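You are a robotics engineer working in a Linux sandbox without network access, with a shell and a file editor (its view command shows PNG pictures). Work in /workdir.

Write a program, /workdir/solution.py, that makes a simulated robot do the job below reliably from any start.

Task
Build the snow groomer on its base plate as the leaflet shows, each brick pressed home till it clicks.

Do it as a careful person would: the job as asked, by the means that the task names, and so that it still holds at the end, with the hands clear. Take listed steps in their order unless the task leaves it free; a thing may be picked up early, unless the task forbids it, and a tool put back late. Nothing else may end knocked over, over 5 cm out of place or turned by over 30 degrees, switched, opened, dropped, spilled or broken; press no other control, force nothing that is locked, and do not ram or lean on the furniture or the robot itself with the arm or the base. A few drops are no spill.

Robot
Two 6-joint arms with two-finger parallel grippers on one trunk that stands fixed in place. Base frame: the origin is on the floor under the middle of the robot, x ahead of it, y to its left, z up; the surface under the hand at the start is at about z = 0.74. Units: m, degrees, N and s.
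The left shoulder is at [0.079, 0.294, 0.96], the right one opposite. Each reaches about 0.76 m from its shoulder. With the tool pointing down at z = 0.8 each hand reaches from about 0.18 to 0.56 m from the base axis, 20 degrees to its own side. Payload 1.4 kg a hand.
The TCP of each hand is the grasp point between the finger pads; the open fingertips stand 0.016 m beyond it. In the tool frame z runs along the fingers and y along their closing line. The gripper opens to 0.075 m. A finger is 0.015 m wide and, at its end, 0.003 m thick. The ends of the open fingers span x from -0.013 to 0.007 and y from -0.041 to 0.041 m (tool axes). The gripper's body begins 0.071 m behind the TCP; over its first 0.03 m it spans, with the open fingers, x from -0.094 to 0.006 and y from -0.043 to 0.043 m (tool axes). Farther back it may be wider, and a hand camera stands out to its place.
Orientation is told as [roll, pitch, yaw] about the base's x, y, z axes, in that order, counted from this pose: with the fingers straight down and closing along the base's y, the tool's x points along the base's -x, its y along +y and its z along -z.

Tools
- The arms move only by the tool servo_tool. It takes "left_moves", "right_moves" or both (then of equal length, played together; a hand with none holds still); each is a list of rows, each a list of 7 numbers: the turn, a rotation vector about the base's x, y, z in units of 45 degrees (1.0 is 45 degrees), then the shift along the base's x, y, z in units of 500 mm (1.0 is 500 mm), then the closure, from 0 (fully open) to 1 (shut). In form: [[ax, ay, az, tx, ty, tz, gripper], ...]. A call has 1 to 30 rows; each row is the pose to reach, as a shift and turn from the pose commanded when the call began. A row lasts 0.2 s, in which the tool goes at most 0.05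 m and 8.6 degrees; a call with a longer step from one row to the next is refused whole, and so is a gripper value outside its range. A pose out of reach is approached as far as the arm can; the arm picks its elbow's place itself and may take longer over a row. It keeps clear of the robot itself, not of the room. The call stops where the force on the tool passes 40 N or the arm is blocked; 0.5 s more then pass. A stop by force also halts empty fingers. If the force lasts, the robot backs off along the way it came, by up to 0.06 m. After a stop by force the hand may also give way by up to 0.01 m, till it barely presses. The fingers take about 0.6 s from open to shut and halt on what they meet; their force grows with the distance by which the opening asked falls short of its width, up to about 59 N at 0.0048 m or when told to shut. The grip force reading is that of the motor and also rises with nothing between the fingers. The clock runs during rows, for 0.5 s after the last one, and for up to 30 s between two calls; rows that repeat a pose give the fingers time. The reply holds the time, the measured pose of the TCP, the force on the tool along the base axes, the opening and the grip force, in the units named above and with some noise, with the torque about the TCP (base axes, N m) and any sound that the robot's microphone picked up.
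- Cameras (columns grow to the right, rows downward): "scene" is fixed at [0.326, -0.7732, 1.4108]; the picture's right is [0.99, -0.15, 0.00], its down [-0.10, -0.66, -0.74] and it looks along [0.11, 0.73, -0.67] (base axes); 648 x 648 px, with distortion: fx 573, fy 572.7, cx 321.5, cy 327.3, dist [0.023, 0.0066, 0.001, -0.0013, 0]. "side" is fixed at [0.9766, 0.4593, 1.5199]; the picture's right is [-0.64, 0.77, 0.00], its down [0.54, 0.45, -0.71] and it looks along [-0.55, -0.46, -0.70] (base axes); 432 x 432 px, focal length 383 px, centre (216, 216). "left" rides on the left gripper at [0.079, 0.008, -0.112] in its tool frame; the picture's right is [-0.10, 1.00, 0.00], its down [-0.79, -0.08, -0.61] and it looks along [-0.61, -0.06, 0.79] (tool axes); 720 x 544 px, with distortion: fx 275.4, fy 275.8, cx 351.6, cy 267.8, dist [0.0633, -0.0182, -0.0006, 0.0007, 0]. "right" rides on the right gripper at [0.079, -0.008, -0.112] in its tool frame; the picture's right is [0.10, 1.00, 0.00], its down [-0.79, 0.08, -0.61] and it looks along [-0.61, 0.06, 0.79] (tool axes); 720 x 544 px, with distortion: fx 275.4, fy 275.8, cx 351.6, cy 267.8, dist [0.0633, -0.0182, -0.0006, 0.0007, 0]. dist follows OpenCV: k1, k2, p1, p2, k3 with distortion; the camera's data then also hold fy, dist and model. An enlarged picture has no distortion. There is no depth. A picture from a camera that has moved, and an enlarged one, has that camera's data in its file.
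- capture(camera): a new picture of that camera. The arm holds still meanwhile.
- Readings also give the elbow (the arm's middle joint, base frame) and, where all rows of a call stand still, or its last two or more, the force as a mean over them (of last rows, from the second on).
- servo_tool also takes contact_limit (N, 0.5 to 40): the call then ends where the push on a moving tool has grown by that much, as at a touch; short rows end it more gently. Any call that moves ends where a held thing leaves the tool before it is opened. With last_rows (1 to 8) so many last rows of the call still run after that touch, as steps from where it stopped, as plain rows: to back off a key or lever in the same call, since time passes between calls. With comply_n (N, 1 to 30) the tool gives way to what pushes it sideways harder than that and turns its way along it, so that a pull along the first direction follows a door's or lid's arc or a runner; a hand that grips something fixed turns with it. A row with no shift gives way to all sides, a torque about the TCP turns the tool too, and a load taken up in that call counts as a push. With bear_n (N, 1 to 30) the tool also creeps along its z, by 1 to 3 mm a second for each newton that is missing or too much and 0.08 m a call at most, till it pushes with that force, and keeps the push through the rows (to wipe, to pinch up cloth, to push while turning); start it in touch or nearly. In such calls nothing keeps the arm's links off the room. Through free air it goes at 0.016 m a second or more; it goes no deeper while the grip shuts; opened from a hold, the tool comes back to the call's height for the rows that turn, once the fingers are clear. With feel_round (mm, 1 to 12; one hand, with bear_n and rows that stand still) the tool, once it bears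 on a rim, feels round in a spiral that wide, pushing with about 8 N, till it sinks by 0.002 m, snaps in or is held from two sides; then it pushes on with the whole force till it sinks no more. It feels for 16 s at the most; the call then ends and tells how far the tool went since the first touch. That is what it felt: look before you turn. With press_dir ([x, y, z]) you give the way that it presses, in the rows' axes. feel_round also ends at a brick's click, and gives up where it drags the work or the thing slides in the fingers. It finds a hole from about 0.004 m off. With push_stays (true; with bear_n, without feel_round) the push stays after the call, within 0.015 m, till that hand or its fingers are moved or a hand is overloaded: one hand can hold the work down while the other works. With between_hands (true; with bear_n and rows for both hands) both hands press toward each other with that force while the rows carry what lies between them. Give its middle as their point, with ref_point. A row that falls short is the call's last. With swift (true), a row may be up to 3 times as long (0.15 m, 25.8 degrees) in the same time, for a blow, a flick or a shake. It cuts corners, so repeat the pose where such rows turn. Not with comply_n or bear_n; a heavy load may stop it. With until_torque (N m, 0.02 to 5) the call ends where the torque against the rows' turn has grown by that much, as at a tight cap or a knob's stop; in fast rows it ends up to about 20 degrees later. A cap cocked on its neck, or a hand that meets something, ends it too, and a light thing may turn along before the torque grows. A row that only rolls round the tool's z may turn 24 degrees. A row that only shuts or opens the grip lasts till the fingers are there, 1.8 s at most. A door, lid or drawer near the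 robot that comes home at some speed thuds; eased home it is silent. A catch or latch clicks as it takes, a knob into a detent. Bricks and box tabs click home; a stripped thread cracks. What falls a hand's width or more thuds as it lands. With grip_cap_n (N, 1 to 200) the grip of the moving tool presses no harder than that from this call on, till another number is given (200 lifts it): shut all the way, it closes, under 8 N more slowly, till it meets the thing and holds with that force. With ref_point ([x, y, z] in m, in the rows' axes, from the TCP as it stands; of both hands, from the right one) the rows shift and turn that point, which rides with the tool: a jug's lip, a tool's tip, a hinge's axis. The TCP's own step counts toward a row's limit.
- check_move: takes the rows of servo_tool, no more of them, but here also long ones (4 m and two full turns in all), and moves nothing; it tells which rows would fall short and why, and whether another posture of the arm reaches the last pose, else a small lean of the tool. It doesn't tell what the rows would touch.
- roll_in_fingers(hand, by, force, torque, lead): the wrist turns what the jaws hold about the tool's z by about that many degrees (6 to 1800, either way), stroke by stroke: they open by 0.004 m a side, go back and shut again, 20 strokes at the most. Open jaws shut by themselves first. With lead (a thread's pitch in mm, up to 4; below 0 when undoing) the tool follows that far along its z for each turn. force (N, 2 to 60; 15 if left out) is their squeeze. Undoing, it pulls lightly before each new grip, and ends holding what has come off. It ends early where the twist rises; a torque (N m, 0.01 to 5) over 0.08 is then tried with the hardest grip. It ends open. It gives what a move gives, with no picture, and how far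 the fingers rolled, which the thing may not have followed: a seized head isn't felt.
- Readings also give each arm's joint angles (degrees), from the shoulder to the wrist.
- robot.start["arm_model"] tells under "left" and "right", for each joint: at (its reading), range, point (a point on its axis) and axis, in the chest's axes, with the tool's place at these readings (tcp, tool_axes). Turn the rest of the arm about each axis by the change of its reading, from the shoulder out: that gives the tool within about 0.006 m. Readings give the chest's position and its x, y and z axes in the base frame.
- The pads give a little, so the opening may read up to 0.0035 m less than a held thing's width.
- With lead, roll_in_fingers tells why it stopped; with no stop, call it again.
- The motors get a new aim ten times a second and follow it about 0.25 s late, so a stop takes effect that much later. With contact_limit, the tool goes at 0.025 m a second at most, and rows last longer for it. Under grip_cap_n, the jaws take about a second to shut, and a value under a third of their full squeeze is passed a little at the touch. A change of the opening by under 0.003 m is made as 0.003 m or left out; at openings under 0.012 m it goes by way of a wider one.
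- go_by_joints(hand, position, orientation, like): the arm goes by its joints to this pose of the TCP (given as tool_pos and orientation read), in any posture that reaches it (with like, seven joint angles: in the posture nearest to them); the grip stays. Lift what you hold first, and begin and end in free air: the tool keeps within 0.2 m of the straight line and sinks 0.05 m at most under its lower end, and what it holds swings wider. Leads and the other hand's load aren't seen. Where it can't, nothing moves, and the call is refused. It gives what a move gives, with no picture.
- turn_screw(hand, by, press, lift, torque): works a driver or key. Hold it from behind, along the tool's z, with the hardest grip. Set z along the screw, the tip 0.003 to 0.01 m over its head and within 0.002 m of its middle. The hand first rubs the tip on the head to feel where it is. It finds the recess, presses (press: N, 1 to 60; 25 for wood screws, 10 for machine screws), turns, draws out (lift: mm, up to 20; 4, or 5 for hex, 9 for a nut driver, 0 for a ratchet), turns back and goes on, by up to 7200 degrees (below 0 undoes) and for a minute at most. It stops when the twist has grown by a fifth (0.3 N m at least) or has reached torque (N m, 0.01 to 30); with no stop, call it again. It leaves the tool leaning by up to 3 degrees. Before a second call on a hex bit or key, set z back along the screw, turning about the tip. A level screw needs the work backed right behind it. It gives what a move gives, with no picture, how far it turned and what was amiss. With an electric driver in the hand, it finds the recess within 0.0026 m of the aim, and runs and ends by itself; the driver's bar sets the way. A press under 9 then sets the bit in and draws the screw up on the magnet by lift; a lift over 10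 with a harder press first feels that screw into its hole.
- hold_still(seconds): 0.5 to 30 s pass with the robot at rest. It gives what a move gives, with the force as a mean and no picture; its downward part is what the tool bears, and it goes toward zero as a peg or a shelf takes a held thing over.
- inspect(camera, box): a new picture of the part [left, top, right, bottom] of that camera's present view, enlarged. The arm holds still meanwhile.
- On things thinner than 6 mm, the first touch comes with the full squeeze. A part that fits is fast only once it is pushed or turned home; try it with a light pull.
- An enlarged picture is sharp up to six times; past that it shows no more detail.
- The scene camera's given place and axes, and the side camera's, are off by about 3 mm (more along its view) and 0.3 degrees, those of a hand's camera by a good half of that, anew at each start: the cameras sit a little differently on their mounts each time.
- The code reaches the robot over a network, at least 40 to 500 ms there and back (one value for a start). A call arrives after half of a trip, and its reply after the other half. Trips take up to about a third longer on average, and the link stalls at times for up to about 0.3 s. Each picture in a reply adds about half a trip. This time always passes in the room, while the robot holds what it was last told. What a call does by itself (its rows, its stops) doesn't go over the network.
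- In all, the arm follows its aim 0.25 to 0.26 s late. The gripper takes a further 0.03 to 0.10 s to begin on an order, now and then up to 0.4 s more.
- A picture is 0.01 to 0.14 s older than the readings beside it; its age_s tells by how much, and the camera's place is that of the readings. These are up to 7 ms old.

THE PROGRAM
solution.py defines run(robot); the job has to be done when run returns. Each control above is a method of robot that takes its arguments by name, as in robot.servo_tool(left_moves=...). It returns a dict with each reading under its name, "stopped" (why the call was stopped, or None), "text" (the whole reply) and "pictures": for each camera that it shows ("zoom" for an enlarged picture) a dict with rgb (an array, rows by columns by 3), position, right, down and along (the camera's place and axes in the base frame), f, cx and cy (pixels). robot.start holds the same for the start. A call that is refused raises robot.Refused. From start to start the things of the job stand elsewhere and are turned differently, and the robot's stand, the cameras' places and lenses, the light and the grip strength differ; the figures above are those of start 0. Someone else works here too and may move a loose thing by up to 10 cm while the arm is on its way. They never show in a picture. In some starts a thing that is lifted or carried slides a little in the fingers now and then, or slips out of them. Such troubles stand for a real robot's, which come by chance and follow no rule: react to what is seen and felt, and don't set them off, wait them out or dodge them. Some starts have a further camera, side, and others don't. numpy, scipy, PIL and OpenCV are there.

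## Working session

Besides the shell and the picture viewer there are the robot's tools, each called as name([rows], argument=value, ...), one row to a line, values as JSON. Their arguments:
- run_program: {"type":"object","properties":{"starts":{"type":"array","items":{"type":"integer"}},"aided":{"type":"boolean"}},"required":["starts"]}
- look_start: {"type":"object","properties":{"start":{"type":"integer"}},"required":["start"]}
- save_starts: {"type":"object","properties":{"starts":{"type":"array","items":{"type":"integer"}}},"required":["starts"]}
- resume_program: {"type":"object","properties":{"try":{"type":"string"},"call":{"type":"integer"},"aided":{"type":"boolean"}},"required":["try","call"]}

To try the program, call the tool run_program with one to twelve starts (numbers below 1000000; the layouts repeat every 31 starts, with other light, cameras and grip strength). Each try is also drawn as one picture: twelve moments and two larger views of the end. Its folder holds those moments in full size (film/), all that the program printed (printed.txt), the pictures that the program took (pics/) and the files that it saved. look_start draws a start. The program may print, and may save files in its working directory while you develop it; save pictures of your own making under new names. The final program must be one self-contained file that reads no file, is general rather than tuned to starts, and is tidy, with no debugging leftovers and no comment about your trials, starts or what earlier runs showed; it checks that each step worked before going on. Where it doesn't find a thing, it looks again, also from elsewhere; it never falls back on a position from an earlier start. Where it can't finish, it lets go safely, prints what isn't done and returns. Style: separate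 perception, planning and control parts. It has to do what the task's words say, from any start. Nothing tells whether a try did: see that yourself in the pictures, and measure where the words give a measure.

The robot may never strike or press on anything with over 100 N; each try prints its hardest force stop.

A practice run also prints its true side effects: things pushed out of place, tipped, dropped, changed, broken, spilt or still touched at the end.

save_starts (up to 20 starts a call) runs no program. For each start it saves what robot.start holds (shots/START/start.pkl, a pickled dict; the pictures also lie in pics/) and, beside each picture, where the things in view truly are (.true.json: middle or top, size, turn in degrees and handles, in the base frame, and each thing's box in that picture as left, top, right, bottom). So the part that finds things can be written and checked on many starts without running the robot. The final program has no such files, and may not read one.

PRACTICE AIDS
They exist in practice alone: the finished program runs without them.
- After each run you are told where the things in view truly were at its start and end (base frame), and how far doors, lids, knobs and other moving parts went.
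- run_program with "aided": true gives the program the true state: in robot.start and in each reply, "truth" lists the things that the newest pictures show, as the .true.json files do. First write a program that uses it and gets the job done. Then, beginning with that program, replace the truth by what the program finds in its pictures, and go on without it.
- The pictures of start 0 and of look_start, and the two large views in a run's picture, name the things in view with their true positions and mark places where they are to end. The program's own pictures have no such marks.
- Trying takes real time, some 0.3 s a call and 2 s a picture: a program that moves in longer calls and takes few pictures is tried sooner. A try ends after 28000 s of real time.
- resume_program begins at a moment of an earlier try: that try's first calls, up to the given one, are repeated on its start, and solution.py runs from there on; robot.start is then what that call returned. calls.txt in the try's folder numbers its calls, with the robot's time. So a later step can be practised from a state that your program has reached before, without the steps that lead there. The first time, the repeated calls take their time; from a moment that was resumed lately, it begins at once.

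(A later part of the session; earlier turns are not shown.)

```bash
cd /workdir; cat src/d_survey.py src/e_calib.py
```

```text
# ======================================================================================
# Perception: finding things by their colour against the mat
# ======================================================================================

WORK_AREA = np.array([[0.15, -0.85], [0.95, 0.85]])     # least and greatest x and y that are looked at


def in_work_area(points):
    return ((points[..., :2] > WORK_AREA[0]) & (points[..., :2] < WORK_AREA[1])).all(-1)


def silhouette(view, points, grow=0):
    mask = np.zeros(view.valid.shape, np.uint8)
    if (apply(inv(view.pose), points)[:, 2] > 0.02).all():
        hull = cv2.convexHull(np.round(view.project(points)).astype(np.int32))
        cv2.fillConvexPoly(mask, hull, 1)
        if grow:
            cv2.polylines(mask, [hull], True, 1, 2 * int(np.ceil(grow)))
    return mask > 0


def morph(mask, operation, size):
    kernel = cv2.getStructuringElement(cv2.MORPH_ELLIPSE, (int(size) | 1,) * 2)
    return cv2.morphologyEx(mask.astype(np.uint8), operation, kernel) > 0


def regions(mask):
    """The connected parts of a mask, largest first."""
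    count, labels, stats, _ = cv2.connectedComponentsWithStats(mask.astype(np.uint8))
    return [labels == i for i in sorted(range(1, count), key=lambda i: -stats[i, 4])[:60] if stats[i, 4] >= 8]


def pixels_of(mask):
    return np.argwhere(mask)[:, ::-1].astype(float)


class Colours:
    """Sorts the pixels of a view by their tint, measured against the green of the mat."""

    def __init__(self, view, table, like=None):
        red, green, blue = np.moveaxis(view.log, 2, 0)
        tint, self.level = np.dstack([red - green, blue - green]), view.log.mean(2)
        grid = np.stack(np.meshgrid(*map(np.arange, view.size)), -1).astype(float)
        self.ground = view.onto_level(grid, table)
        self.open = (view.valid > 0) & in_work_area(self.ground) & ~view.hand_mask
        green = self.open & (tint[..., 0] < -0.03) & (abs(tint[..., 1] + 0.33) < 0.2) & (self.level > 3.8)
        if green.sum() > 5000:
            self.mat_tint, self.mat_level = np.median(tint[green], axis=0), np.median(self.level[green])
        else:
            self.mat_tint, self.mat_level = (like.mat_tint, like.mat_level) if like else ((-0.14, -0.29), 4.8)
        a, b = np.moveaxis(tint - self.mat_tint, 2, 0)
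        self.mat = self.open & (np.hypot(a, 0.8 * b) < 0.1) & (self.level > self.mat_level - 0.9)
        rest = self.open & ~self.mat
        self.kinds = {"blue": rest & (b - a > 0.27) & (a < 0.04), "red": rest & (a > 0.42) & (b > -0.2 * a),
                      "warm": rest & (a > 0.15) & (b < -0.2 * a - 0.1)}
        self.kinds["plain"] = rest & ~np.any(list(self.kinds.values()), axis=0)


def fit_outline(view, shape, pose, mask):
    """Moves the pose till the shape's silhouette has the extent of the mask in all directions."""
    angles = np.arange(32) * np.pi / 16
    ways = np.array([np.cos(angles), np.sin(angles)])
    extent = (pixels_of(mask) @ ways).max(0)
    per_mm = view.scale(pose[:3, 3]) / 1000

    def misfit(x):
        drawn = (view.project(apply(pose @ twist(x), shape.outline)) @ ways).max(0)
        return np.r_[(drawn - extent) / per_mm, x / view.leeway]

    return pose @ twist(least_squares(misfit, np.zeros(6), x_scale=view.leeway, loss="cauchy", f_scale=2.5).x)


def fit_model(view, parts, pose, others=(), span=0.006):
    """The pose and score of the plate with what is built on it; the studs repeat, so their neighbours are tried."""
    fits = [search(view, parts, pose, [span, span, 0, 0, 0, 4 * span], FREE, others, step=0.002, tries=2)]
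    for u, v in itertools.product((-1, 0, 1), repeat=2):
        if span > 0.004 and (u or v):
            moved = refine([view], parts, fits[0][0] @ frame((u * PITCH, v * PITCH, 0)), FREE, others)
            fits.append((moved, match(view, parts, moved, others)))
    return max(fits, key=lambda fit: fit[1])


def plate_guesses(view, table):
    """Poses of the plate that the blue patches of a view suggest."""
    colours = Colours(view, table + THIN)
    blue = morph(colours.kinds["blue"], cv2.MORPH_OPEN, 3)
    for patch in regions(morph(blue, cv2.MORPH_CLOSE, 7))[:4]:
        centre, sides, angle = cv2.minAreaRect(colours.ground[patch][:, :2].astype(np.float32))
        if 0.13 < max(sides) < 0.29 and 0.08 < min(sides) < 0.2:
            guess = upright(*centre, table, np.radians(angle + 90 * (sides[0] < sides[1])))
            yield fit_outline(view, BASE_PLATE, guess, patch)


KINDS = {"red": "red", "yellow": "warm", "orange": "warm", "black": "plain", "grey": "plain", "white": "plain"}
SHADES = {"black": -1.05, "grey": 0.0, "white": 0.55}      # log brightness against the mat's


@dataclass(eq=False)
class Find:
    """A brick seen in a view; `shade` tells black, grey and white ones of one shape apart."""
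    shape: Shape
    pose: np.ndarray
    score: float
    shade: float


def covered(view, things, grow):
    """The pixels on which these things, given as (shape, pose), show."""
    mask = np.zeros(view.valid.shape, bool)
    for shape, pose in things:
        mask |= silhouette(view, apply(pose, shape.outline), grow * view.scale(pose[:3, 3]))
    return mask


def patches(view, colours, known, grow):
    """The patches on the mat that the known things don't account for, as (kind of colour, mask)."""
    taken, found = covered(view, known, grow), []
    calm = colours.mat | taken | view.hand_mask
    for kind in ("red", "warm", "plain"):
        for patch in regions(morph(colours.kinds[kind] & ~taken, cv2.MORPH_OPEN, 3)):
            ground = colours.ground[patch]
            per_mm = view.scale(ground.mean(0)) / 1000
            ring = morph(patch, cv2.MORPH_DILATE, 9 + 8 * per_mm) & ~morph(patch, cv2.MORPH_DILATE, 5)
            thick = cv2.distanceTransform(patch.astype(np.uint8), cv2.DIST_L2, 3).max() + 0.5
            if (80 < patch.sum() / per_mm ** 2 < 16000 and thick / per_mm > 3.5 and np.ptp(ground, axis=0).max() < 0.3
                    and colours.mat[ring].mean() > 0.25 and calm[ring].mean() > 0.4):
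                found.append((kind, patch))
    return found


def shade_of(view, colours, shape, pose):
    mask = silhouette(view, apply(pose, shape.corners)) & colours.open
    ring = morph(mask, cv2.MORPH_DILATE, 0.03 * view.scale(pose[:3, 3])) & colours.mat
    mask = morph(mask, cv2.MORPH_ERODE, 3)
    ground = np.percentile(colours.level[ring], 70) if ring.any() else colours.mat_level
    return np.percentile(colours.level[mask], 35) - ground if mask.any() else 0.0


def fit_patch(view, colours, patch, shapes, table, others):
    """The brick, of these shapes and standing on the table, that fits a patch best."""
    ground = view.onto_level(pixels_of(patch), table + BRICK / 2)
    middle, extent = ground.mean(0), np.linalg.norm(ground - ground.mean(0), axis=1).max()
    finds = []
    for shape in shapes:
        guess = upright(*view.onto_level(pixels_of(patch).mean(0), table + shape.height / 2)[:2], table, 0)
        span = np.clip(extent - shape.radius, 0.008, 0.03)
        whirl = 0 if len(shape.studs) == 1 else shape.period / 2
        pose, score = search(view, alone(shape), guess, [span, span, 0, 0, 0, whirl], ON_TABLE, others, step=0.002)
        mask = silhouette(view, apply(pose, shape.corners)) & colours.open
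        if mask.any():
            score += 0.3 * (mask[patch].mean() - 1) - 0.8 * colours.mat[mask].mean()
            finds.append(Find(shape, pose, score, shade_of(view, colours, shape, pose)))
    return max(finds, key=lambda find: find.score, default=None)


def distinct(shapes):
    """One of each build of brick, whatever its colour."""
    return list({(shape.form, shape.height, *shape.half): shape for shape in shapes}.values())


def find_bricks(camera, world, shapes):
    """Bricks of these shapes that a camera sees and the world doesn't know of yet."""
    wide = camera.look()
    colours = Colours(wide, world.table)
    world.mat.add(wide, colours, world.table)
    spots = [wide.onto_level(pixels_of(patch), world.table + BRICK / 2)
             for kind, patch in patches(wide, colours, world.things(), 0.009)
             if any(KINDS[shape.colour] == kind for shape in shapes)]
    spots, finds = sorted(spots, key=lambda spot: np.linalg.norm(spot[0] - wide.eye)), []
    while spots:
        view = camera.look(spots[0], wide.scale(spots[0][0]) * 0.33)
        shown = [spot is spots[0] or view.inside(view.project(spot), 12).all() for spot in spots]
        middles = np.array([spot.mean(0) for spot, seen in zip(spots, shown) if seen])
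        spots = [spot for spot, seen in zip(spots, shown) if not seen]
        close, tried = Colours(view, world.table, colours), np.zeros(view.valid.shape, bool)
        for _ in range(3):
            known = world.things() + [(find.shape, find.pose) for find in finds]
            for kind, patch in patches(view, close, known, 0.004):
                middle = view.onto_level(pixels_of(patch).mean(0), world.table + BRICK / 2)
                if tried[patch].mean() < 0.9 and np.linalg.norm(middles - middle, axis=1).min() < 0.05:
                    fitting = distinct(shape for shape in shapes if KINDS[shape.colour] == kind)
                    find = fit_patch(view, close, patch, fitting, world.table, known)
                    if find and find.score > 0.2:
                        finds.append(find)
                    else:
                        tried |= patch
    return finds


# ======================================================================================
# Perception: where the hands truly are
# ======================================================================================

class ArmModel:
    """How a hand and its camera differ from the motor readings: joint offsets, sag and camera mount."""

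    SPREAD = np.r_[np.radians([1.5, 2, 2.5, 3.5, 2.5, 2.5]), np.radians([1.5, 1.5, 1.5]), [0.0025] * 3, [0.003] * 3]

    def __init__(self, kinematics, mount):
        self.kinematics, self.mount, self.base = kinematics, mount, kinematics.base
        self.values = np.zeros(len(self.SPREAD))
        self.leeway = np.array([0.05, 0.05, 0.03, 0.1, 0.1, 0.2])
        self.tips = None        # the middle between the fingertips in the camera's frame

    def offsets(self, q, values=None):
        """True joint angles less read ones."""
        values = self.values if values is None else values
        upper, fore, hand = np.moveaxis(np.sin(np.cumsum((q - self.kinematics.zero)[..., 1:4], -1)), -1, 0)
        sag = np.stack([0 * hand, upper + 0.6 * fore - 1.2, fore - 0.9, hand, 0 * hand, 0 * hand], -1)
        return values[:6] + sag * np.r_[0, values[6:9], 0, 0]

    def correction(self, q, values=None):
        """Takes the read tool pose at these joint angles to the true one."""
        return self.kinematics.forward(q + self.offsets(q, values)) @ inv(self.kinematics.forward(q))

    def true_mount(self, values=None):
        return self.mount @ twist((self.values if values is None else values)[9:])

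    def joints(self, pose):
        """The readings that go with a true pose or a stack of them; NaN where out of reach."""
        true = self.kinematics.inverse(pose)
        return true - self.offsets(true - self.offsets(true))

    def margin(self, pose):
        """How far, in degrees, the pose is from a joint's end or a stretched elbow."""
        q, low = self.joints(pose), self.kinematics.low.copy()
        low[2] = self.kinematics.zero[2] + np.radians(12) + max(0, -self.values[2])
        return np.nan_to_num(np.degrees(np.minimum(q - low, self.kinematics.high - q).min(-1)), nan=-90.0)


def finger_corner(view, guess):
    """The pixel of a finger's corner, or None unless it stands out as a dark wedge against plain ground."""
    grey = cv2.getRectSubPix(view.rgb.mean(2).astype(np.float32), (41, 41), tuple(guess))
    patch = cv2.resize(grey, None, fx=5, fy=5, interpolation=cv2.INTER_CUBIC)
    finger, ground = np.percentile(patch[150:], 10), np.median(patch[:100])
    dark = regions(patch < (finger + ground) / 2)
    if not dark or ground < 1.5 * finger:
        return None
    column, row = pixels_of(dark[0]).T
    corner = np.array([column[row < row.min() + 12].mean(), row.min()])
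    distance = np.linalg.norm(np.stack(np.meshgrid(*[np.arange(205)] * 2), -1) - corner, axis=2)
    around = patch[(distance < 35) & ~morph(dark[0], cv2.MORPH_DILATE, 21)]
    if abs(corner - 102).max() > 50 or not 0.24 < dark[0][distance < 35].mean() < 0.36:
        return None
    return guess + (corner - 102) / 5 if np.percentile(around, 97) < 1.35 * np.percentile(around, 3) else None


def find_fingertips(views, mount, opening):
    """The middle between the open fingers' corners in the camera's frame, or None."""
    lens, across, rays = views[0], np.array([0, (opening + FINGER[0, 3]) / 2, 0]), []
    for side in (-1, 1):
        guess = lens.pixels(apply(inv(mount), FINGER_POINT + side * across))
        corners = [c for c in (finger_corner(view, guess) for view in views) if c is not None]
        if not corners:
            return None
        rays.append(np.r_[(np.median(corners, axis=0) - lens.c) / lens.f, 1])
    depths = np.linalg.lstsq(np.c_[-rays[0], rays[1]], 2 * across @ mount[:3, :3], rcond=None)[0]
    middle = depths @ rays / 2
    return middle if np.linalg.norm(apply(mount, middle) - FINGER_POINT) < 0.012 else None


@dataclass
class Sighting:
    """The base plate's pose in a hand camera's frame, with the arm's readings at that moment."""
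    model: ArmModel
    q: np.ndarray
    read: np.ndarray
    plate: np.ndarray
    stay: int = 0       # counts how often the plate had been moved by then


def calibrate(sightings):
    """Fits the arms' errors so that the sightings of each stay show one level plate; returns its last pose."""
    arms = list({id(s.model): s.model for s in sightings}.values())
    size = len(ArmModel.SPREAD)

    def seen(s, values=None):
        return s.model.correction(s.q, values) @ s.read @ s.model.true_mount(values) @ s.plate

    stays = {s.stay: seen(s) for s in sightings}

    def unpack(x):
        values = {id(arm): x[i * size:(i + 1) * size] for i, arm in enumerate(arms)}
        places = x[len(arms) * size + 1:].reshape(-1, 3)
        return values, {stay: upright(a, b, x[len(arms) * size], yaw) for stay, (a, b, yaw) in zip(stays, places)}

    def misfit(x):
        values, plates = unpack(x)
        terms = [v / ArmModel.SPREAD for v in values.values()] + [[(x[len(arms) * size] - TABLE) / 0.01]]
        for s in sightings:
            shift = 0.0007 + 0.002 * np.linalg.norm(s.plate[:3, 3])
            error = untwist(inv(plates[s.stay]) @ seen(s, values[id(s.model)]))
            terms.append(error / np.r_[[shift] * 3, [0.004] * 3])
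            terms.append((s.model.correction(s.q, values[id(s.model)]) @ s.read - s.read)[:3, 3] / 0.02)
        for arm in arms:
            if arm.tips is not None:
                terms.append((apply(arm.true_mount(values[id(arm)]), arm.tips) - FINGER_POINT) / 0.0002)
        return np.concatenate(terms)

    start = np.concatenate([arm.values for arm in arms] + [[TABLE]]
                           + [[*pose[:2, 3], yaw_of(pose)] for pose in stays.values()])
    x = least_squares(misfit, start, x_scale=0.003, loss="soft_l1", f_scale=2.0, max_nfev=25).x
    values, plates = unpack(x)
    for arm in arms:
        arm.values = values[id(arm)]
    return plates[sightings[-1].stay]
```

```bash
cd /workdir; cat src/f_plan.py src/h_arm.py; cat dev/tools.py dev/load.py dev/logs.py dev/layouts.py exp/e4.py
```

```text
# ======================================================================================
# Planning: what is where, and how much room it leaves
# ======================================================================================

@dataclass(eq=False)
class Brick:
    shape: Shape
    pose: np.ndarray


class Mat:
    """The part of the table that has been seen to be bare mat, with the holes that things make filled in."""

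    CELL = 0.005

    def __init__(self):
        axes = [np.arange(low, high, self.CELL) for low, high in WORK_AREA.T]
        self.cells = np.stack(np.meshgrid(*axes, indexing="ij"), -1)
        self.seen = np.zeros(self.cells.shape[:2], bool)
        self.inset = np.zeros(self.seen.shape)

    def add(self, view, colours, table):
        points = np.dstack([self.cells, np.full(self.seen.shape, table)])
        pixels = view.project(points)
        self.seen |= morph(view.inside(pixels) & view.at(colours.mat, pixels), cv2.MORPH_OPEN, 3)
        whole = morph(np.pad(self.seen, 40), cv2.MORPH_CLOSE, 0.17 / self.CELL)
        self.inset = cv2.distanceTransform(whole.astype(np.uint8), cv2.DIST_L2, 5)[40:-40, 40:-40] * self.CELL

    def depth(self, points):
        """How far inside the mat's edge the points are."""
        index = np.round((points[..., :2] - WORK_AREA[0]) / self.CELL).astype(int).clip(0, np.array(self.seen.shape) - 1)
        return self.inset[index[..., 0], index[..., 1]]


class World:
    """What the robot knows of the table and the things on it."""

    def __init__(self):
        self.table, self.mat = TABLE, Mat()
        self.plate = None
        self.loose, self.built = [], []

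    def model(self):
        """The plate and what is built on it, in the plate's frame."""
        return alone(BASE_PLATE) + [(seat.shape, seat.pose) for seat in self.built]

    def bricks(self, without=None):
        return [(brick.shape, brick.pose) for brick in self.loose if brick is not without]

    def things(self, without=None):
        model = [] if self.plate is None else [(shape, self.plate @ pose) for shape, pose in self.model()]
        return model + self.bricks(without)

    def to_build(self):
        return [seat for seat in LEAFLET if seat not in self.built]


class Blocks:
    """Upright boxes that stand for things: one for a body and one for its studs."""

    def __init__(self, things):
        rows = [[9, 9, 0, 0, 0, 0]]
        for shape, pose in things:
            if tilt_of(pose) < 0.08:
                low, high = shape.studs.min(0), shape.studs.max(0)
                x, y, top = apply(pose, (low + high) / 2)
                rows.append([*pose[:2, 3], yaw_of(pose), *shape.half, top])
                rows.append([x, y, yaw_of(pose), *((high - low)[:2] / 2 + STUD_RADIUS), top + STUD_HEIGHT])
            else:
                points = apply(pose, shape.outline)
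                centre, sides, angle = cv2.minAreaRect(points[:, :2].astype(np.float32))
                rows.append([*centre, np.radians(angle), sides[0] / 2, sides[1] / 2, points[:, 2].max()])
        rows = np.array(rows)
        self.centre, self.yaw, self.half, self.top = rows[:, :2], rows[:, 2], rows[:, 3:5], rows[:, 5]

    def beside(self, points):
        """The level distance from each point to each box."""
        x, y = np.moveaxis(points[..., None, :2] - self.centre, -1, 0)
        cos, sin = np.cos(self.yaw), np.sin(self.yaw)
        return np.hypot(np.maximum(abs(x * cos + y * sin) - self.half[:, 0], 0),
                        np.maximum(abs(y * cos - x * sin) - self.half[:, 1], 0))

    def room(self, points):
        """The least distance, sideways or upward, from any box to the points."""
        return np.maximum(self.beside(points), points[:, 2:] - self.top).min()

    def lift(self, points, aside):
        """How far the points have to rise to be over every box that is within `aside` of them."""
        return np.where(self.beside(points) < aside, self.top - points[:, 2:], -1).max()


@functools.lru_cache(None)
def footing(shape):
    """Points all round the underside of a shape."""
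    return shape.points[shape.on_body & (shape.points[:, 2] < 0.001)][::2]


def route(arm, start, goal, points, world, over=0.018):
    """Poses that take the hand up, across and down; `points` ride with the tool and pass over all things."""
    ends = arm.joints(np.array([start, goal]))
    if np.isnan(ends).any():
        return [goal]
    ends += arm.offsets(ends)
    count = 1 + int(max(gap(start, goal)[0] / 0.025, np.degrees(abs(ends[1] - ends[0]).max()) / 6))
    blocks, poses, needed = Blocks(world.things()), [], world.table + over
    for share in np.linspace(0, 1, count + 1):
        pose = arm.kinematics.forward(ends[0] + share * (ends[1] - ends[0]))
        pose[2, 3] = start[2, 3] + share * (goal - start)[2, 3]
        swept = apply(pose, points)
        poses.append((pose, swept[:, 2].min()))
        needed = max(needed, swept[:, 2].min() + blocks.lift(swept, 0.02) + over)
    across = [within_reach(arm, raised(pose, max(0, needed - lowest))) for pose, lowest in poses]
    return across[:1] + across + across[-1:] + [goal]


def within_reach(arm, pose):
    """The pose itself, or the nearest one toward the arm's base that the arm reaches."""
    inward = unit(np.r_[arm.base - pose[:2, 3], 0])
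    for distance in np.arange(0, 0.05, 0.004):
        if arm.margin(shifted(pose, inward * distance)) > 0:
            return shifted(pose, inward * distance)
    return pose


def stance(arm, azimuth, radius, height, tilt, spin=0):
    """A tool pose given round the arm's base; angles in degrees."""
    azimuth, tilt, spin = np.radians([azimuth, tilt, spin])
    position = np.r_[arm.base + radius * np.array([np.cos(azimuth), np.sin(azimuth)]), TABLE + height]
    return frame(position, tool_rotation(azimuth, tilt) @ turn(UP * spin))


def calibration_poses(arm, plate, count):
    """Poses of widely differing joint angles from which the hand's camera has a clear view of the plate."""
    inward = -np.sign(arm.base[1])
    poses = np.array([stance(arm, inward * azimuth, *rest) for azimuth in (-25, 0, 20, 40)
                      for rest in itertools.product((0.22, 0.33, 0.44), (0.14, 0.24), (-15, 5, 25, 45), range(-90, 91, 30))])
    corners, good = apply(plate, BASE_PLATE.corners), []
    for pose in poses[arm.margin(poses) > 10]:
        camera = pose @ arm.true_mount()
        x, y, z = apply(inv(camera), corners).T
        sight = camera[:3, 3] - plate[:3, 3]
        if (z > 0.05).all() and (abs(x / z) < 1.0).all() and (abs(y / z + 0.5) < 0.33).all() \
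                and unit(sight)[2] > 0.4 and apply(pose, HAND)[:, 2].min() > TABLE + 0.12:
            good.append(pose)
    if not good:
        return []
    joints = arm.joints(np.array(good)) * [1, 1, 1, 1, 1, 0.4]
    chosen = [int(np.argmin([np.linalg.norm((pose - plate)[:3, 3]) for pose in good]))]
    while len(chosen) < min(count, len(good)):
        chosen.append(int(np.linalg.norm(joints[:, None] - joints[chosen], axis=2).min(1).argmax()))
    return [good[i] for i in sorted(chosen, key=lambda i: joints[i, 5])]


# ======================================================================================
# Control: moving and looking with one arm
# ======================================================================================

class Link:
    """Passes calls to the robot and keeps its newest readings."""

    def __init__(self, robot):
        self.robot, self.readings = robot, dict(robot.start)

    def call(self, name, **arguments):
        reply = getattr(self.robot, name)(**arguments)
        self.readings.update(reply)
        return reply


def zoom_box(view, points, least, most_zoom=5.5):
    """A box of the view's proportions round these points, no smaller than `least` pixels across."""
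    pixels = view.project(points).clip(0, view.size)
    low, high = pixels.min(0), pixels.max(0)
    share = np.clip(max(((high - low) / view.size).max(), least / view.size[0]), 1 / most_zoom, 1)
    half = view.size * share / 2
    middle = np.clip((low + high) / 2, half, view.size - half)
    return [int(round(edge)) for edge in np.r_[middle - half, middle + half]]


class Camera:
    def __init__(self, link, name):
        self.link, self.name = link, name
        self.lens = View(link.readings["pictures"][name])

    def look(self, points=None, least=0):
        """A new picture, enlarged round the points if any are given."""
        if points is None:
            return View(self.link.call("capture", camera=self.name)["pictures"][self.name])
        box = zoom_box(self.lens, points, least)
        return View(self.link.call("inspect", camera=self.name, box=box)["pictures"]["zoom"])


class Arm(Camera):
    """One arm and its camera. Poses given to it and told by it are true ones, as far as its errors are known."""

    ROW_SHIFT, ROW_TURN = 0.04, np.radians(7.5)

    def __init__(self, link, name):
        super().__init__(link, name)
        kinematics = Kinematics(link.readings["arm_model"][name], np.array(link.readings["chest position"]))
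        self.model = ArmModel(kinematics, inv(self.read) @ self.lens.told)
        self.closure = 0.0

    def __repr__(self):
        return self.name + " hand"

    def reading(self, what):
        return self.link.readings[f"{self.name}_{what}"]

    @property
    def read(self):
        rotation = Rotation.from_euler("xyz", self.reading("orientation"), degrees=True).as_matrix()
        return frame(self.reading("tool_pos"), rotation @ TOOL_DOWN)

    @property
    def q(self):
        return np.radians(self.reading("joint angles"))[self.model.kinematics.used]

    @property
    def opening(self):
        return float(self.reading("opening"))

    @property
    def force(self):
        return np.array(self.reading("contact_force"))

    @property
    def pose(self):
        return self.model.correction(self.q) @ self.read

    def as_read(self, pose):
        """What the readings will tell when the hand truly has this pose."""
        q = self.model.joints(pose)
        return inv(self.model.correction(self.q if np.isnan(q).any() else q)) @ pose

    def play(self, reads, **options):
        """Sends a list of read poses as the rows of one call."""
        now = self.read
        rows = [[*(np.degrees(rotvec(p[:3, :3] @ now[:3, :3].T)) / 45), *((p - now)[:3, 3] / 0.5), self.closure]
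                for p in reads]
        return self.link.call("servo_tool", **{self.name + "_moves": np.array(rows).tolist()}, **options)

    def rows_through(self, reads, row_shift):
        rows, start = [], self.read
        for goal in reads:
            distance, angle = gap(start, goal)
            count = int(np.ceil(max(distance / row_shift, angle / self.ROW_TURN, 1e-9)))
            shift, rotation = (goal - start)[:3, 3], rotvec(goal[:3, :3] @ start[:3, :3].T)
            rows += [frame(start[:3, 3] + shift * k / count, turn(rotation * k / count) @ start[:3, :3])
                     for k in range(1, count + 1)]
            start = goal
        return rows

    def move(self, *goals, row_shift=ROW_SHIFT, **options):
        """Goes through the poses in straight lines; ends early where a call is stopped."""
        rows = self.rows_through([self.as_read(goal) for goal in goals], row_shift)
        while True:
            reply = self.play(rows[:30], **options)
            if len(rows) <= 30 or reply["stopped"] or "out of reach" in reply["text"]:
                return reply
            rows = self.rows_through(rows[30:], row_shift * 1.01)

    def settle(self, goal, within=0.0008, tries=3):
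        for _ in range(tries):
            distance, angle = gap(self.pose, goal)
            if distance < within and angle < np.radians(0.5):
                break
            self.move(goal)

    def set_opening(self, opening):
        """The opening that the next rows will ask for."""
        self.closure = float(np.clip(1 - opening / OPEN, 0, 1))

    def grip(self, opening, **options):
        self.set_opening(opening)
        return self.play([self.read], **options)

    def mounted(self, view):
        """Puts a view of this hand's camera where it truly is, and marks what the hand hides in it."""
        mount = self.model.true_mount()
        view.q, view.read = self.q, view.told @ inv(self.model.mount)
        view.tool = self.model.correction(view.q) @ view.read
        view.pose, view.leeway = view.tool @ mount, self.model.leeway
        view.blockers = [hull_planes(apply(inv(mount), block)) for block in hand_blocks(self.opening, 0.001)]
        view.hand_mask = np.any([silhouette(view, apply(view.tool, block))
                                 for block in hand_blocks(self.opening, 0.004)], axis=0)
        return view

    def look(self, points=None, least=0):
        self.lens.pose = self.pose @ self.model.true_mount()
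        return self.mounted(super().look(points, least))
# dev-only helpers, appended to experiments
import pickle
NAMES={'light blue base plate':BASE_PLATE,'yellow two-by-four sloped brick':YELLOW_SLOPE,'grey two-by-four brick':GREY_2X4,'black two-by-two sloped brick':BLACK_SLOPE,'black two-by-four brick':BLACK_2X4,'red two-by-six brick':RED_2X6,'yellow one-by-two brick':YELLOW_1X2,'white two-by-four brick':WHITE_2X4,'red two-by-four sloped brick':RED_SLOPE,'red two-by-four building plate':RED_PLATE,'orange round brick':ORANGE_ROUND,'grey round brick':GREY_ROUND}
def true_pose(t):
    s=NAMES[t['name']]
    yaw=np.radians(t['yaw'])+(0 if s.form=='slope' or s is BASE_PLATE else np.pi/2)
    return s,upright(*t['centre'][:2],t['foot_top_z'][0],yaw)
def overlay(view,items,others=(),k=2,crop=None):
    im=cv2.resize(view.rgb[:,:,::-1],None,fx=k,fy=k,interpolation=cv2.INTER_CUBIC)
    im=(255*(im/255.)**.7).astype(np.uint8);allp=[]
    for i,(parts,pose) in enumerate(items):
        oth=list(others)+[(s,p2@p) for j,(pp,p2) in enumerate(items) if j!=i for s,p in pp]
        e=Edges(view,parts,pose,oth)
        u=(view.project(apply(pose,e.points))+.5)*k-.5;allp.append(u)
        for x in u: cv2.circle(im,tuple(np.round(x*8).astype(int)),6,[(0,255,0),(255,0,255),(0,255,255)][i%3],-1,cv2.LINE_AA,3)
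    if crop is not None and len(allp[-1]):
        c=allp[-1].mean(0).astype(int);im=cv2.getRectSubPix(im,crop,(float(c[0]),float(c[1])))
    return im
def fmt(T): return np.r_[T[:3,3]*1e3,np.degrees(rotvec(T))].round(2).tolist()
LOG=[]
_init=Link.__init__
def _start(self,robot):
    _init(self,robot);LOG.append(('start',{},dict(robot.start)))
Link.__init__=_start
_call=Link.call
def _logged(self,name,**a):
    r=_call(self,name,**a)
    extra=[x for x in r['text'].split('\n') if not x.startswith(('left_','right_','chest','time_s','right joints','left joints','taken','stops so far','stopped in')) and 'has an f, cx' not in x]
    if extra or r['stopped']: print('   [%d]'%len(LOG),(r['stopped'] or '').split('hand): ')[-1].split('; the comm')[0],*extra)
    LOG.append((name,a,{k:v for k,v in r.items()}))
    return r
Link.call=_logged
def save_log(): pickle.dump(LOG,open('log.pkl','wb'))
def tool_pose(p,yaw,pitch=0,roll=0): return frame(p,Rotation.from_euler('xyz',[roll,pitch,yaw],degrees=True).as_matrix()@TOOL_DOWN)
def truths(link):
    t=link.readings['truth'];t=t['things'] if isinstance(t,dict) else t
    return [true_pose(x) for x in t]
import glob as _g
for _f in sorted(_g.glob('/workdir/src/*.py'))+['/workdir/dev/tools.py']:
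    exec(compile(open(_f).read(),_f,'exec'))
np.set_printoptions(suppress=True,linewidth=200)
# offline helpers (exec after load.py)
def load_log(run):
    L=pickle.load(open(run+'/log.pkl','rb'))
    for n,a,r in L:
        for p in r.get('pictures',{}).values():
            if p['rgb'].ndim<3: p['rgb']=cv2.imdecode(p['rgb'],1)
    return L
class _R: pass
def walk(L,values=None):
    """yields index,name,args,view(mounted) for each picture call; arms in walk.arms"""
    r=_R();r.start=L[0][2];link=Link.__new__(Link);link.robot=r;link.readings=dict(r.start)
    arms={n:Arm(link,n) for n in('left','right')};walk.arms=arms;walk.link=link
    vals=values or ([x[2] for x in L if x[0]=='values'] or [{}])[-1]
    for n,v in vals.items(): arms[n].model.values=v;arms[n].model.leeway=np.array([.03,.03,.01,.02,.02,.2])
    for i,(n,a,rep) in enumerate(L):
        if n in('start','values'): continue
        link.readings.update(rep)
        if n in('capture','inspect'):
            v=View(rep['pictures'][a['camera'] if n=='capture' else 'zoom'])
            if a['camera'] in arms: arms[a['camera']].mounted(v)
            yield i,n,a,v
def start_truth(L):
    t=L[0][2]['truth'];t=t['things'] if isinstance(t,dict) else t
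    return [true_pose(x) for x in t]
class FakeCam:
    """a camera made of a wide view and its zoom tiles"""
    def __init__(s,wide,tiles,name):
        s.wide=wide;s.name=name;s.n=0;s.k=k=3 if name=='scene' else 4;W,H=wide.size
        big=cv2.resize(wide.rgb,(W*k,H*k),interpolation=cv2.INTER_CUBIC);s.f=wide.f*k;s.c=(wide.c+.5)*k-.5
        for t in tiles:
            sc=s.f/t.f;M=np.array([[sc[0],0,s.c[0]-sc[0]*t.c[0]],[0,sc[1],s.c[1]-sc[1]*t.c[1]]])
            cv2.warpAffine(t.rgb,M,(W*k,H*k),big,cv2.INTER_CUBIC,cv2.BORDER_TRANSPARENT)
        s.big=big;s.views=[]
    def look(s,points=None,least=0):
        if points is None: return s.wide
        s.n+=1;b=np.array(zoom_box(s.wide,points,least))*s.k;sc=s.wide.size[0]/(b[2]-b[0])
        im=cv2.resize(s.big[b[1]:b[3],b[0]:b[2]],None,fx=sc,fy=sc,interpolation=cv2.INTER_AREA if sc<1 else cv2.INTER_CUBIC);c=(s.c-b[:2]+.5)*sc-.5;T=s.wide.told
        v=View(dict(rgb=im,f=s.f[0]*sc,fy=s.f[1]*sc,cx=c[0],cy=c[1],position=T[:3,3],right=T[:3,0],down=T[:3,1],along=T[:3,2]));v.pose=s.wide.pose;v.blockers=s.wide.blockers
        if s.name!='scene': v.hand_mask=np.any([silhouette(v,apply(s.wide.tool,b)) for b in hand_blocks(OPEN,.004)],axis=0)
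        s.views.append(v);return v
def fake_cams(L):
    G=[]
    for i,n,a,v in walk(L):
        if n=='capture': G.append((v,[],a['camera']))
        else: G[-1][1].append(v)
    return [FakeCam(*g) for g in G if len(g[1])>=8]
import pickle,json,numpy as np,cv2
def truth(s):
    T={}
    for c in ('scene','side','left','right'):
        try: th=json.load(open(f'/workdir/shots/{s}/pics/000_{c}.true.json'))['things']
        except FileNotFoundError: continue
        for t in th: T[(t['name'],tuple(t['centre']))]=t
    return list(T.values())
def start(s): return pickle.load(open(f'/workdir/shots/{s}/start.pkl','rb'))
if __name__=='__main__':
    for s in range(31):
        T=truth(s);d=start(s)
        P=np.array([t['centre'][:2] for t in T[1:]]) if 'base' in T[0]['name'] else None
        B=[t for t in T if 'base' not in t['name']];pl=[t for t in T if 'base' in t['name']][0]
        P=np.array([t['centre'][:2] for t in B])
        dl=np.hypot(P[:,0]-.06,P[:,1]-.3);dr=np.hypot(P[:,0]-.06,P[:,1]+.3)
        m=np.minimum(dl,dr);c=pl['centre']
        D=np.linalg.norm(P[:,None]-P[None],axis=2)+np.eye(15)
        print(s,'plate L %.2f R %.2f'%(np.hypot(c[0]-.06,c[1]-.3),np.hypot(c[0]-.06,c[1]+.3)),'far',np.sort(m)[::-1][:5].round(2),'near %.2f'%m.min(),'x %.2f..%.2f y %.2f..%.2f'%(P[:,0].min(),P[:,0].max(),P[:,1].min(),P[:,1].max()),'mind %.3f'%D.min(), 'f',d['pictures']['left']['f'],d['pictures']['left']['rgb'].shape[:2],np.round(d['left_tool_pos'],2),np.round(d['right_tool_pos'],2))
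def run(robot):
    link=Link(robot);arms=[Arm(link,n) for n in('right','left')];w=World();S=[]
    T=truths(link);P0=[p for k,p in T if k is BASE_PLATE][0]
    def go(a,goal): a.move(*route(a.model,a.pose,goal,hand_points(OPEN,OPEN),w,.06))
    def sight(a):
        wide=a.look();best=None
        for g in plate_guesses(wide,w.table):
            v=a.look(apply(g,BASE_PLATE.corners*1.25),160)
            P,sc=fit_model(v,alone(BASE_PLATE),g)
            if w.plate is not None and abs(wrap(yaw_of(P)-yaw_of(w.plate)))>np.pi/2: P=P@upright(0,0,0,np.pi)
            print(a.name,'sc %.2f'%sc,'dist %.2f'%np.linalg.norm(v.eye-P[:3,3]),'guess',np.round(fmt(inv(P)@g)[:3]),'vs',None if w.plate is None else np.round(fmt(inv(w.plate)@P),1).tolist())
            if sc>.5:
                S.append(Sighting(a.model,v.q,v.read,inv(v.pose)@P));w.plate=calibrate(S);w.table=w.plate[2,3];return True
    def tiles(c,rows,n):
        c.look();W,H=c.lens.size
        for j in range(rows):
            for i in range(n): link.call('inspect',camera=c.name,box=[int(i*W/n),int(j*H/n),int((i+1)*W/n),int((j+1)*H/n)])
    for a in arms: go(a,stance(a.model,0,.22,.32,25))
    for a in arms:
        sight(a)
        if w.plate is None: w.plate=P0
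        for p in calibration_poses(a.model,w.plate,5):
            go(a,p);sight(a)
        go(a,stance(a.model,0,.36,.26,35))
        for y in(-.04,.04): a.look(apply(a.pose,np.array([[.005,y,.014]])),100)
        tiles(a,2,4)
        go(a,stance(a.model,0,.22,.32,22));tiles(a,2,4)
        go(a,stance(a.model,25*np.sign(a.model.base[1]),.24,.26,15))
        print(np.degrees(a.model.values[:9]).round(1),(a.model.values[9:]*1e3).round(1))
    tiles(Camera(link0(link,robot),'scene'),3,3)
    print('plate',fmt(inv(P0)@w.plate))
    LOG.append(('values',{},{a.name:a.model.values for a in arms}))
    for n,a,r in LOG:
        for p in r.get('pictures',{}).values(): p['rgb']=cv2.imencode('.png',np.asarray(p['rgb']))[1]
    save_log()
def link0(link,robot):
    link.readings['pictures']=robot.start['pictures'];return link
```

```bash
cd /workdir; cat exp/common.py exp/e2.py exp/e3.py; cat dev/test_survey.py dev/sheet.py dev/replay.py
```

```text
class X:
    def __init__(s,robot,h='right'):
        s.link=Link(robot);s.arms={n:Arm(s.link,n) for n in('left','right')};s.a=s.arms[h]
        s.T=truths(s.link);s.plate=[p for k,p in s.T if k is BASE_PLATE][0];s.parts=alone(BASE_PLATE);s.k=0
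    def fit_plate(s,v,span,others=()):
        P,sc=search(v,s.parts,s.plate,[span,span,0,0,0,span*3],FREE,others,step=.002)
        R=[(P,sc)]
        if span>.006:
            for d in[(1,0),(-1,0),(0,1),(0,-1),(1,1),(-1,-1),(1,-1),(-1,1)]:
                Q=P@upright(d[0]*PITCH,d[1]*PITCH,0,0);Q=refine([v],s.parts,Q,FREE,others);R.append((Q,match(v,s.parts,Q,others)))
        return max(R,key=lambda x:x[1])
    def calib(s):
        a=s.a;c=s.plate[:3,3];S=[]
        for off,yaw,p,r in[((0,0,.13),20,0,0),((.03,0,.09),20,-20,0),((0,0,.08),-60,0,0),((0,0,.08),20,0,10),((0,0,.08),100,0,0)]:
            a.move(tool_pose(c+off,yaw,p,r));v=a.look(apply(s.plate,BASE_PLATE.corners)[:],300)
            P,sc=s.fit_plate(v,.02);S.append(Sighting(a.errors,v.q,v.read,inv(v.pose)@P));0
            Q=calibrate(S,s.plate,[.0005,.0005,.0003,.008])
        s.plate=Q;print(np.degrees(a.errors.values[:9]).round(2),(a.errors.values[9:]*1e3).round(1))
    def pick(s,shape,P,grasp,opening,force=200):
        """grasp = tool pose in brick frame"""
        a=s.a;a.closure=1-opening/OPEN
        a.move(shifted(a.pose,[0,0,max(0,.86-a.pose[2,3])]));a.move(shifted(P@grasp,[0,0,.09]));a.move(shifted(P@grasp,[0,0,.035]))
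        v=a.look(apply(P,shape.outline*1.6),160)
        Q,sc=search(v,alone(shape),P,[.01,.01,0,0,0,.1],ON_TABLE);print('pick',shape,round(sc,2),fmt(inv(P)@Q),'free',fmt(inv(Q)@refine([v],alone(shape),Q,FREE)))
        s.save(overlay(v,[(alone(shape),Q)],k=1))
        G=Q@grasp;a.settle(shifted(G,[0,0,.035]));a.move(G,.012);a.settle(G);0
        a.grip(0,grip_cap_n=force);0
        s.held=inv(a.pose)@Q;s.shape=shape
        a.move(shifted(G,[0,0,.05]),.02);s.inhand()
    def inhand(s,v=None):
        a=s.a;v=v or a.look(apply(a.pose@s.held,s.shape.outline*1.3),140)
        Q,sc=search(v,alone(s.shape),v.tool@s.held,[.003,.003,.003,.04,.04,0],FREE*[1,1,1,.3,.3,.3],step=.0015)
        H=inv(v.tool)@Q;print(' inhand',round(sc,2),fmt(inv(s.held)@H));s.held=H;s.save(overlay(v,[(alone(s.shape),Q)],k=1))
    def save(s,im): cv2.imwrite('dbg%02d.png'%s.k,im);s.k+=1
    def measure(s,seat,tag='',save=False):
        a=s.a;v=a.look(apply(a.pose,np.array([[.07,.06,.02],[.07,-.06,.02],[-.03,0,.02]])),330)
        B=refine([v],alone(s.shape),v.tool@s.held,FREE*.2)
        P,sc=s.fit_plate(v,.005,[(s.shape,B)]);moved=fmt(inv(s.plate)@P);s.plate=P
        E=inv(P@seat)@B
        if not getattr(s,'quiet',0): print('  m',tag,np.round(fmt(E),1).tolist(),'sc %.2f %.2f'%(sc,match(v,alone(s.shape),B)),'plate',np.round(moved,1)[[0,1,2,5]].tolist(),'slip',np.round(fmt(inv(v.tool@s.held)@B),1).tolist(),'F',a.force)
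        s.held=inv(v.tool)@B
        if save:s.save(overlay(v,[(s.parts,P),(alone(s.shape),B)],k=1))
        return E
    def over(s,seat,h,off=np.eye(4)): return s.plate@seat@upright(0,0,h,0)@off@inv(s.held)
    def align(s,seat,h=.008,off=np.eye(4),n=4):
        a=s.a;a.move(shifted(a.pose,[0,0,max(0,.87-a.pose[2,3])]));a.move(s.over(seat,.06));a.move(s.over(seat,.02));s.measure(seat,'hover')
        for i in range(n):
            a.move(s.over(seat,h,off));E=inv(upright(0,0,h,0)@off)@s.measure(seat,'align',i==0)
            if np.linalg.norm(E[:2,3])<.0005:break
def grasp_of(z,yaw=0,pitch=0,x=0,y=0):
    """fingertip centre at (x,y,z) of the brick"""
    G=tool_pose((x,y,z),yaw,pitch);return G@frame((0,0,-TIP))
def run(robot):
    x=X(robot);a=x.a
    x.arms['left'].move(tool_pose([.25,.45,.98],0))
    x.calib()
    spots=[(u,v) for u in(1.5,5.5,9.5) for v in(1.5,5.5)]
    offs=[0,.001,.002,.0005,.0015,0];n=0
    for shape,P in x.T:
        if shape in(BASE_PLATE,RED_2X6,RED_PLATE) or not spots: continue
        opts=[]
        for y in(0,180)+((90,-90) if shape.form=='box' and shape is not YELLOW_1X2 else()):
            for p in(0,-12,-24):
                g=grasp_of(.009,y,p,x=-.005*(shape.form=='slope'))
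                for sp in spots:
                    for t in(90,270):
                        odd=.5*(shape in(YELLOW_1X2,GREY_ROUND))
                        S=Seat(0,shape,sp[0]+.5*(shape is GREY_ROUND),sp[1]+odd,0,t).pose
                        m=min(a.kinematics.margin(shifted(T@g,[0,0,z])) for T in(P,x.plate@S) for z in(0,.09))
                        opts.append((min(m,15)+p*.1,g,sp,S,y,p))
        m,g,sp,seat,y,p=max(opts,key=lambda o:o[0])
        if m<5: continue
        spots.remove(sp);print('=====',shape,y,p,'offset',offs[n])
        w=2*shape.half[1 if y%180==0 else 0]
        x.pick(shape,P,g,min(OPEN,w+.02))
        d=g[:3,1]*offs[n];n+=1
        x.quiet=True;x.align(seat,.009,off=frame(d));x.quiet=False
        r=a.play([shifted(a.read,[0,0,-.009])],contact_limit=3);x.measure(seat,'touch')
        for f in(6,12,18,24,30):
            r=a.play([a.read]*10,bear_n=f);x.measure(seat,'bear%d'%f)
            if 'click' in r['text']:break
        else:
            r=a.play([a.read]*5,bear_n=30,feel_round=3);x.measure(seat,'feel',True)
        a.play([shifted(a.read,[0,0,max(0,a.force[2])/1500])])
        a.grip(min(OPEN,w+.008));a.move(shifted(a.pose,[0,0,.04]));x.parts.append((shape,seat))
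    save_log()
def run(robot):
    x=X(robot);a=x.a
    x.arms['left'].move(tool_pose([.25,.45,.98],0))
    x.calib()
    # ---- stud grip
    shape=RED_2X6
    P=min([p for k,p in x.T if k is shape],key=lambda p:p[1,3])
    opts=[]
    for y in(90,-90):
        g=grasp_of(BRICK,y,0)@frame((-.00075,0,0))
        for t in(0,180):
            S=Seat(0,shape,5.5,3.5,0,t).pose
            opts.append((min(a.kinematics.margin(shifted(T@g,[0,0,z])) for T in(P,x.plate@S) for z in(0,.06)),g,S))
    m,g,seat=max(opts,key=lambda o:o[0]);print('margin',m)
    a.closure=1-.029/OPEN
    a.move(shifted(P@g,[0,0,.09]));a.move(shifted(P@g,[0,0,.03]))
    Q=P
    for h in(.03,.012):
        a.settle(shifted(Q@g,[0,0,h]))
        v=a.look(apply(Q,shape.outline*1.3),160)
        Q,sc=search(v,alone(shape),Q,[.008,.008,0,0,0,.08],ON_TABLE);Q=refine([v],alone(shape),Q,FREE);print('fit',round(sc,2),fmt(inv(P)@Q))
    a.settle(shifted(Q@g,[0,0,.007]),.0005)
    r=a.play([shifted(a.read,[0,0,-.012])],contact_limit=3);print('touch',fmt(inv(Q@g)@a.pose),a.force,a.opening)
    v=a.look(apply(Q,shape.outline*1.3),160);x.save(v.rgb[:,:,::-1])
    a.grip(0);print('grip',a.opening,a.reading('grasp_force'))
    x.held=inv(a.pose)@Q;x.shape=shape
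    a.move(shifted(a.pose,[0,0,.04]),.02);x.inhand();print('held vs plan',fmt(g@x.held))
    x.align(seat,.008)
    r=a.play([shifted(a.read,[0,0,-.009])],contact_limit=3);x.measure(seat,'touch')
    r=a.play([a.read]*5,bear_n=30,feel_round=3);x.measure(seat,'feel',True)
    if 'click' not in r['text']:
        r=a.play([a.read]*10,bear_n=30);x.measure(seat,'bear')
    if 'click' not in r['text']:
        r=a.play([shifted(a.read,[0,0,-.001*k]) for k in range(1,15)]);x.measure(seat,'push')
    a.play([shifted(a.read,[0,0,max(0,a.force[2])/1500])])
    a.grip(.029);a.move(shifted(a.pose,[0,0,.06]));x.parts.append((shape,seat))
    # ---- plate drag by studs with tilted tool
    opts=[]
    for y in(0,90,180,270):
        for u in(-.064,.064):
            g=grasp_of(THIN,y,-30,x=u)
            opts.append((a.kinematics.margin(x.plate@g)-100*np.linalg.norm((x.plate@g)[:2,3]-[.06,-.3])-abs(np.degrees(a.kinematics.inverse(x.plate@g)[5]-a.kinematics.zero[5]))*.3,g))
    m,g=max(opts,key=lambda o:np.nan_to_num(o[0],nan=-999))
    a.closure=1-.0293/OPEN
    a.move(shifted(a.pose,[0,0,.03]));a.move(shifted(x.plate@g,[0,0,.08]))
    for h in(.03,.012):
        a.settle(shifted(x.plate@g,[0,0,h]));v=a.look(apply(x.plate,BASE_PLATE.corners),300)
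        x.plate,sc=x.fit_plate(v,.01);print('plate',sc,fmt(x.plate))
    a.settle(shifted(x.plate@g,[0,0,.007]),.0005)
    r=a.play([shifted(a.read,[0,0,-.012])],contact_limit=3);print('touch',fmt(inv(x.plate@g)@a.pose),a.force,a.opening)
    a.grip(0);print('grip',a.opening,a.reading('grasp_force'))
    v=a.look(apply(x.plate,BASE_PLATE.corners),300);x.save(v.rgb[:,:,::-1])
    rel=inv(a.pose)@x.plate
    # the most free direction
    others=np.array([p[:2,3] for k,p in x.T if k is not BASE_PLATE and p is not P])
    best=max([shifted(x.plate,[.07*np.cos(t),.07*np.sin(t),0]) for t in np.arange(0,6.28,.2) if np.cos(t)<.3],key=lambda T:np.linalg.norm(others-T[:2,3],axis=1).min())
    goal=best@upright(0,0,0,.6)
    a.move(goal@inv(rel),.01);print('drag',a.force,a.opening)
    a.grip(.0293);a.move(shifted(a.pose,[0,0,.06]))
    print('goal',fmt(goal));x.plate=goal;v=a.look(apply(x.plate,BASE_PLATE.corners),300);x.plate,sc=x.fit_plate(v,.01);print('plate',sc,fmt(x.plate))
    save_log()
exec(open('/workdir/dev/load.py').read());exec(open('/workdir/dev/logs.py').read())
import sys,time
SH=[s.shape for s in LEAFLET];ims=[]
for run in sys.argv[1:]:
    L=load_log(run);T=start_truth(L);cams=fake_cams(L)
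    for c in cams:
        w=World();g=list(plate_guesses(c.wide,.74));P0=T[0][1]
        w.plate=min(g,key=lambda g:gap(g,P0)[0]) if g else P0
        w.plate=fit_model(c.look(apply(w.plate,BASE_PLATE.corners*1.2),100),alone(BASE_PLATE),w.plate)[0]
        t=time.time();F=find_bricks(c,w,SH);out=[];bad=[]
        for f in F:
            k,p=min(T,key=lambda x:gap(x[1],f.pose)[0]);ok=distinct([k,f.shape])==[f.shape] and gap(p,f.pose)[0]<.03 and (len(k.studs)==1 or abs(wrap(yaw_of(p)-yaw_of(f.pose),k.period))<.1)
            (out if ok else bad).append((k,f,gap(p,f.pose)[0]))
        print(run[-3:],c.name,'zooms',c.n,'t%.0f'%(time.time()-t),'ok',len(out),'min %.2f'%min([f.score for k,f,d in out] or [0]),'maxd %.0f'%max([d*1e3 for k,f,d in out] or [0]),' '.join('%s%.1f'%(k.colour[0],f.shade) for k,f,d in sorted(out,key=lambda x:x[1].shade) if KINDS[k.colour]=='plain' and k.form=='box'),'BAD',[(k.name,f.shape.name,round(f.score,2),round(d*1e3)) for k,f,d in bad])
        ims.append(cv2.resize(overlay(c.wide,[(alone(f.shape),f.pose) for f in F],k=1),(640,484))[:300 if c.name!='scene' else 300])
ims=ims[:9];cv2.imwrite('view/a.png',np.vstack([np.hstack(ims[i:i+3]) for i in range(0,len(ims)-2,3)]))
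import pickle,cv2,numpy as np,json,collections
for g,rng in enumerate([range(0,9),range(9,18),range(18,27),range(27,31)]):
    ims=[]
    for s in rng:
        d=pickle.load(open(f'shots/{s}/start.pkl','rb'))
        im=d['pictures']['scene']['rgb'][:,:,::-1].copy()
        cv2.putText(im,str(s),(10,30),0,1,(0,255,255),2)
        ims.append(im)
    while len(ims)%3: ims.append(ims[0]*0)
    cv2.imwrite(f'view/sheet{g}.png',np.vstack([np.hstack(ims[i:i+3]) for i in range(0,len(ims),3)]))
for s in range(31):
    T={}
    d=pickle.load(open(f'shots/{s}/start.pkl','rb'))
    for c in d['pictures']:
        for t in json.load(open(f'shots/{s}/pics/000_{c}.true.json'))['things']:
            T[(t['name'],tuple(t['centre']))]=t
    print(s,list(d['pictures']),d['pictures']['scene']['position'],d['chest position'],len(T))
    for t in T.values():
        if 'base' in t['name']: print('   ',t['name'],t['centre'],t['size'],t['yaw'],t['foot_top_z'])
    print('   ',sorted(collections.Counter(t['name'].replace(' brick','').replace('two','2').replace('four','4').replace('six','6').replace('one','1').replace('-by-','x') for t in T.values()).items()))
import pickle,json
class Replay:
    class Refused(Exception): pass
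    def __init__(s,run,start=None):
        s.log=pickle.load(open(run+'/log.pkl','rb'));s.i=0
        if s.log[0][0]=='start': s.start=s.log[0][2];s.log=s.log[1:]
        else:
            s.start=pickle.load(open(f'/workdir/shots/{start}/start.pkl','rb'))
            import sys;sys.path.insert(0,'/workdir/dev');import layouts
            s.start['truth']=json.load(open(f'/workdir/shots/{start}/pics/000_scene.true.json'))['things']
            s.start['truth']=s.log[0][2].get('truth') or s.start['truth']
    def __getattr__(s,name):
        def f(**k):
            n,a,r=s.log[s.i];s.i+=1
            assert n==name,(s.i,n,name)
            return r
        return f
```

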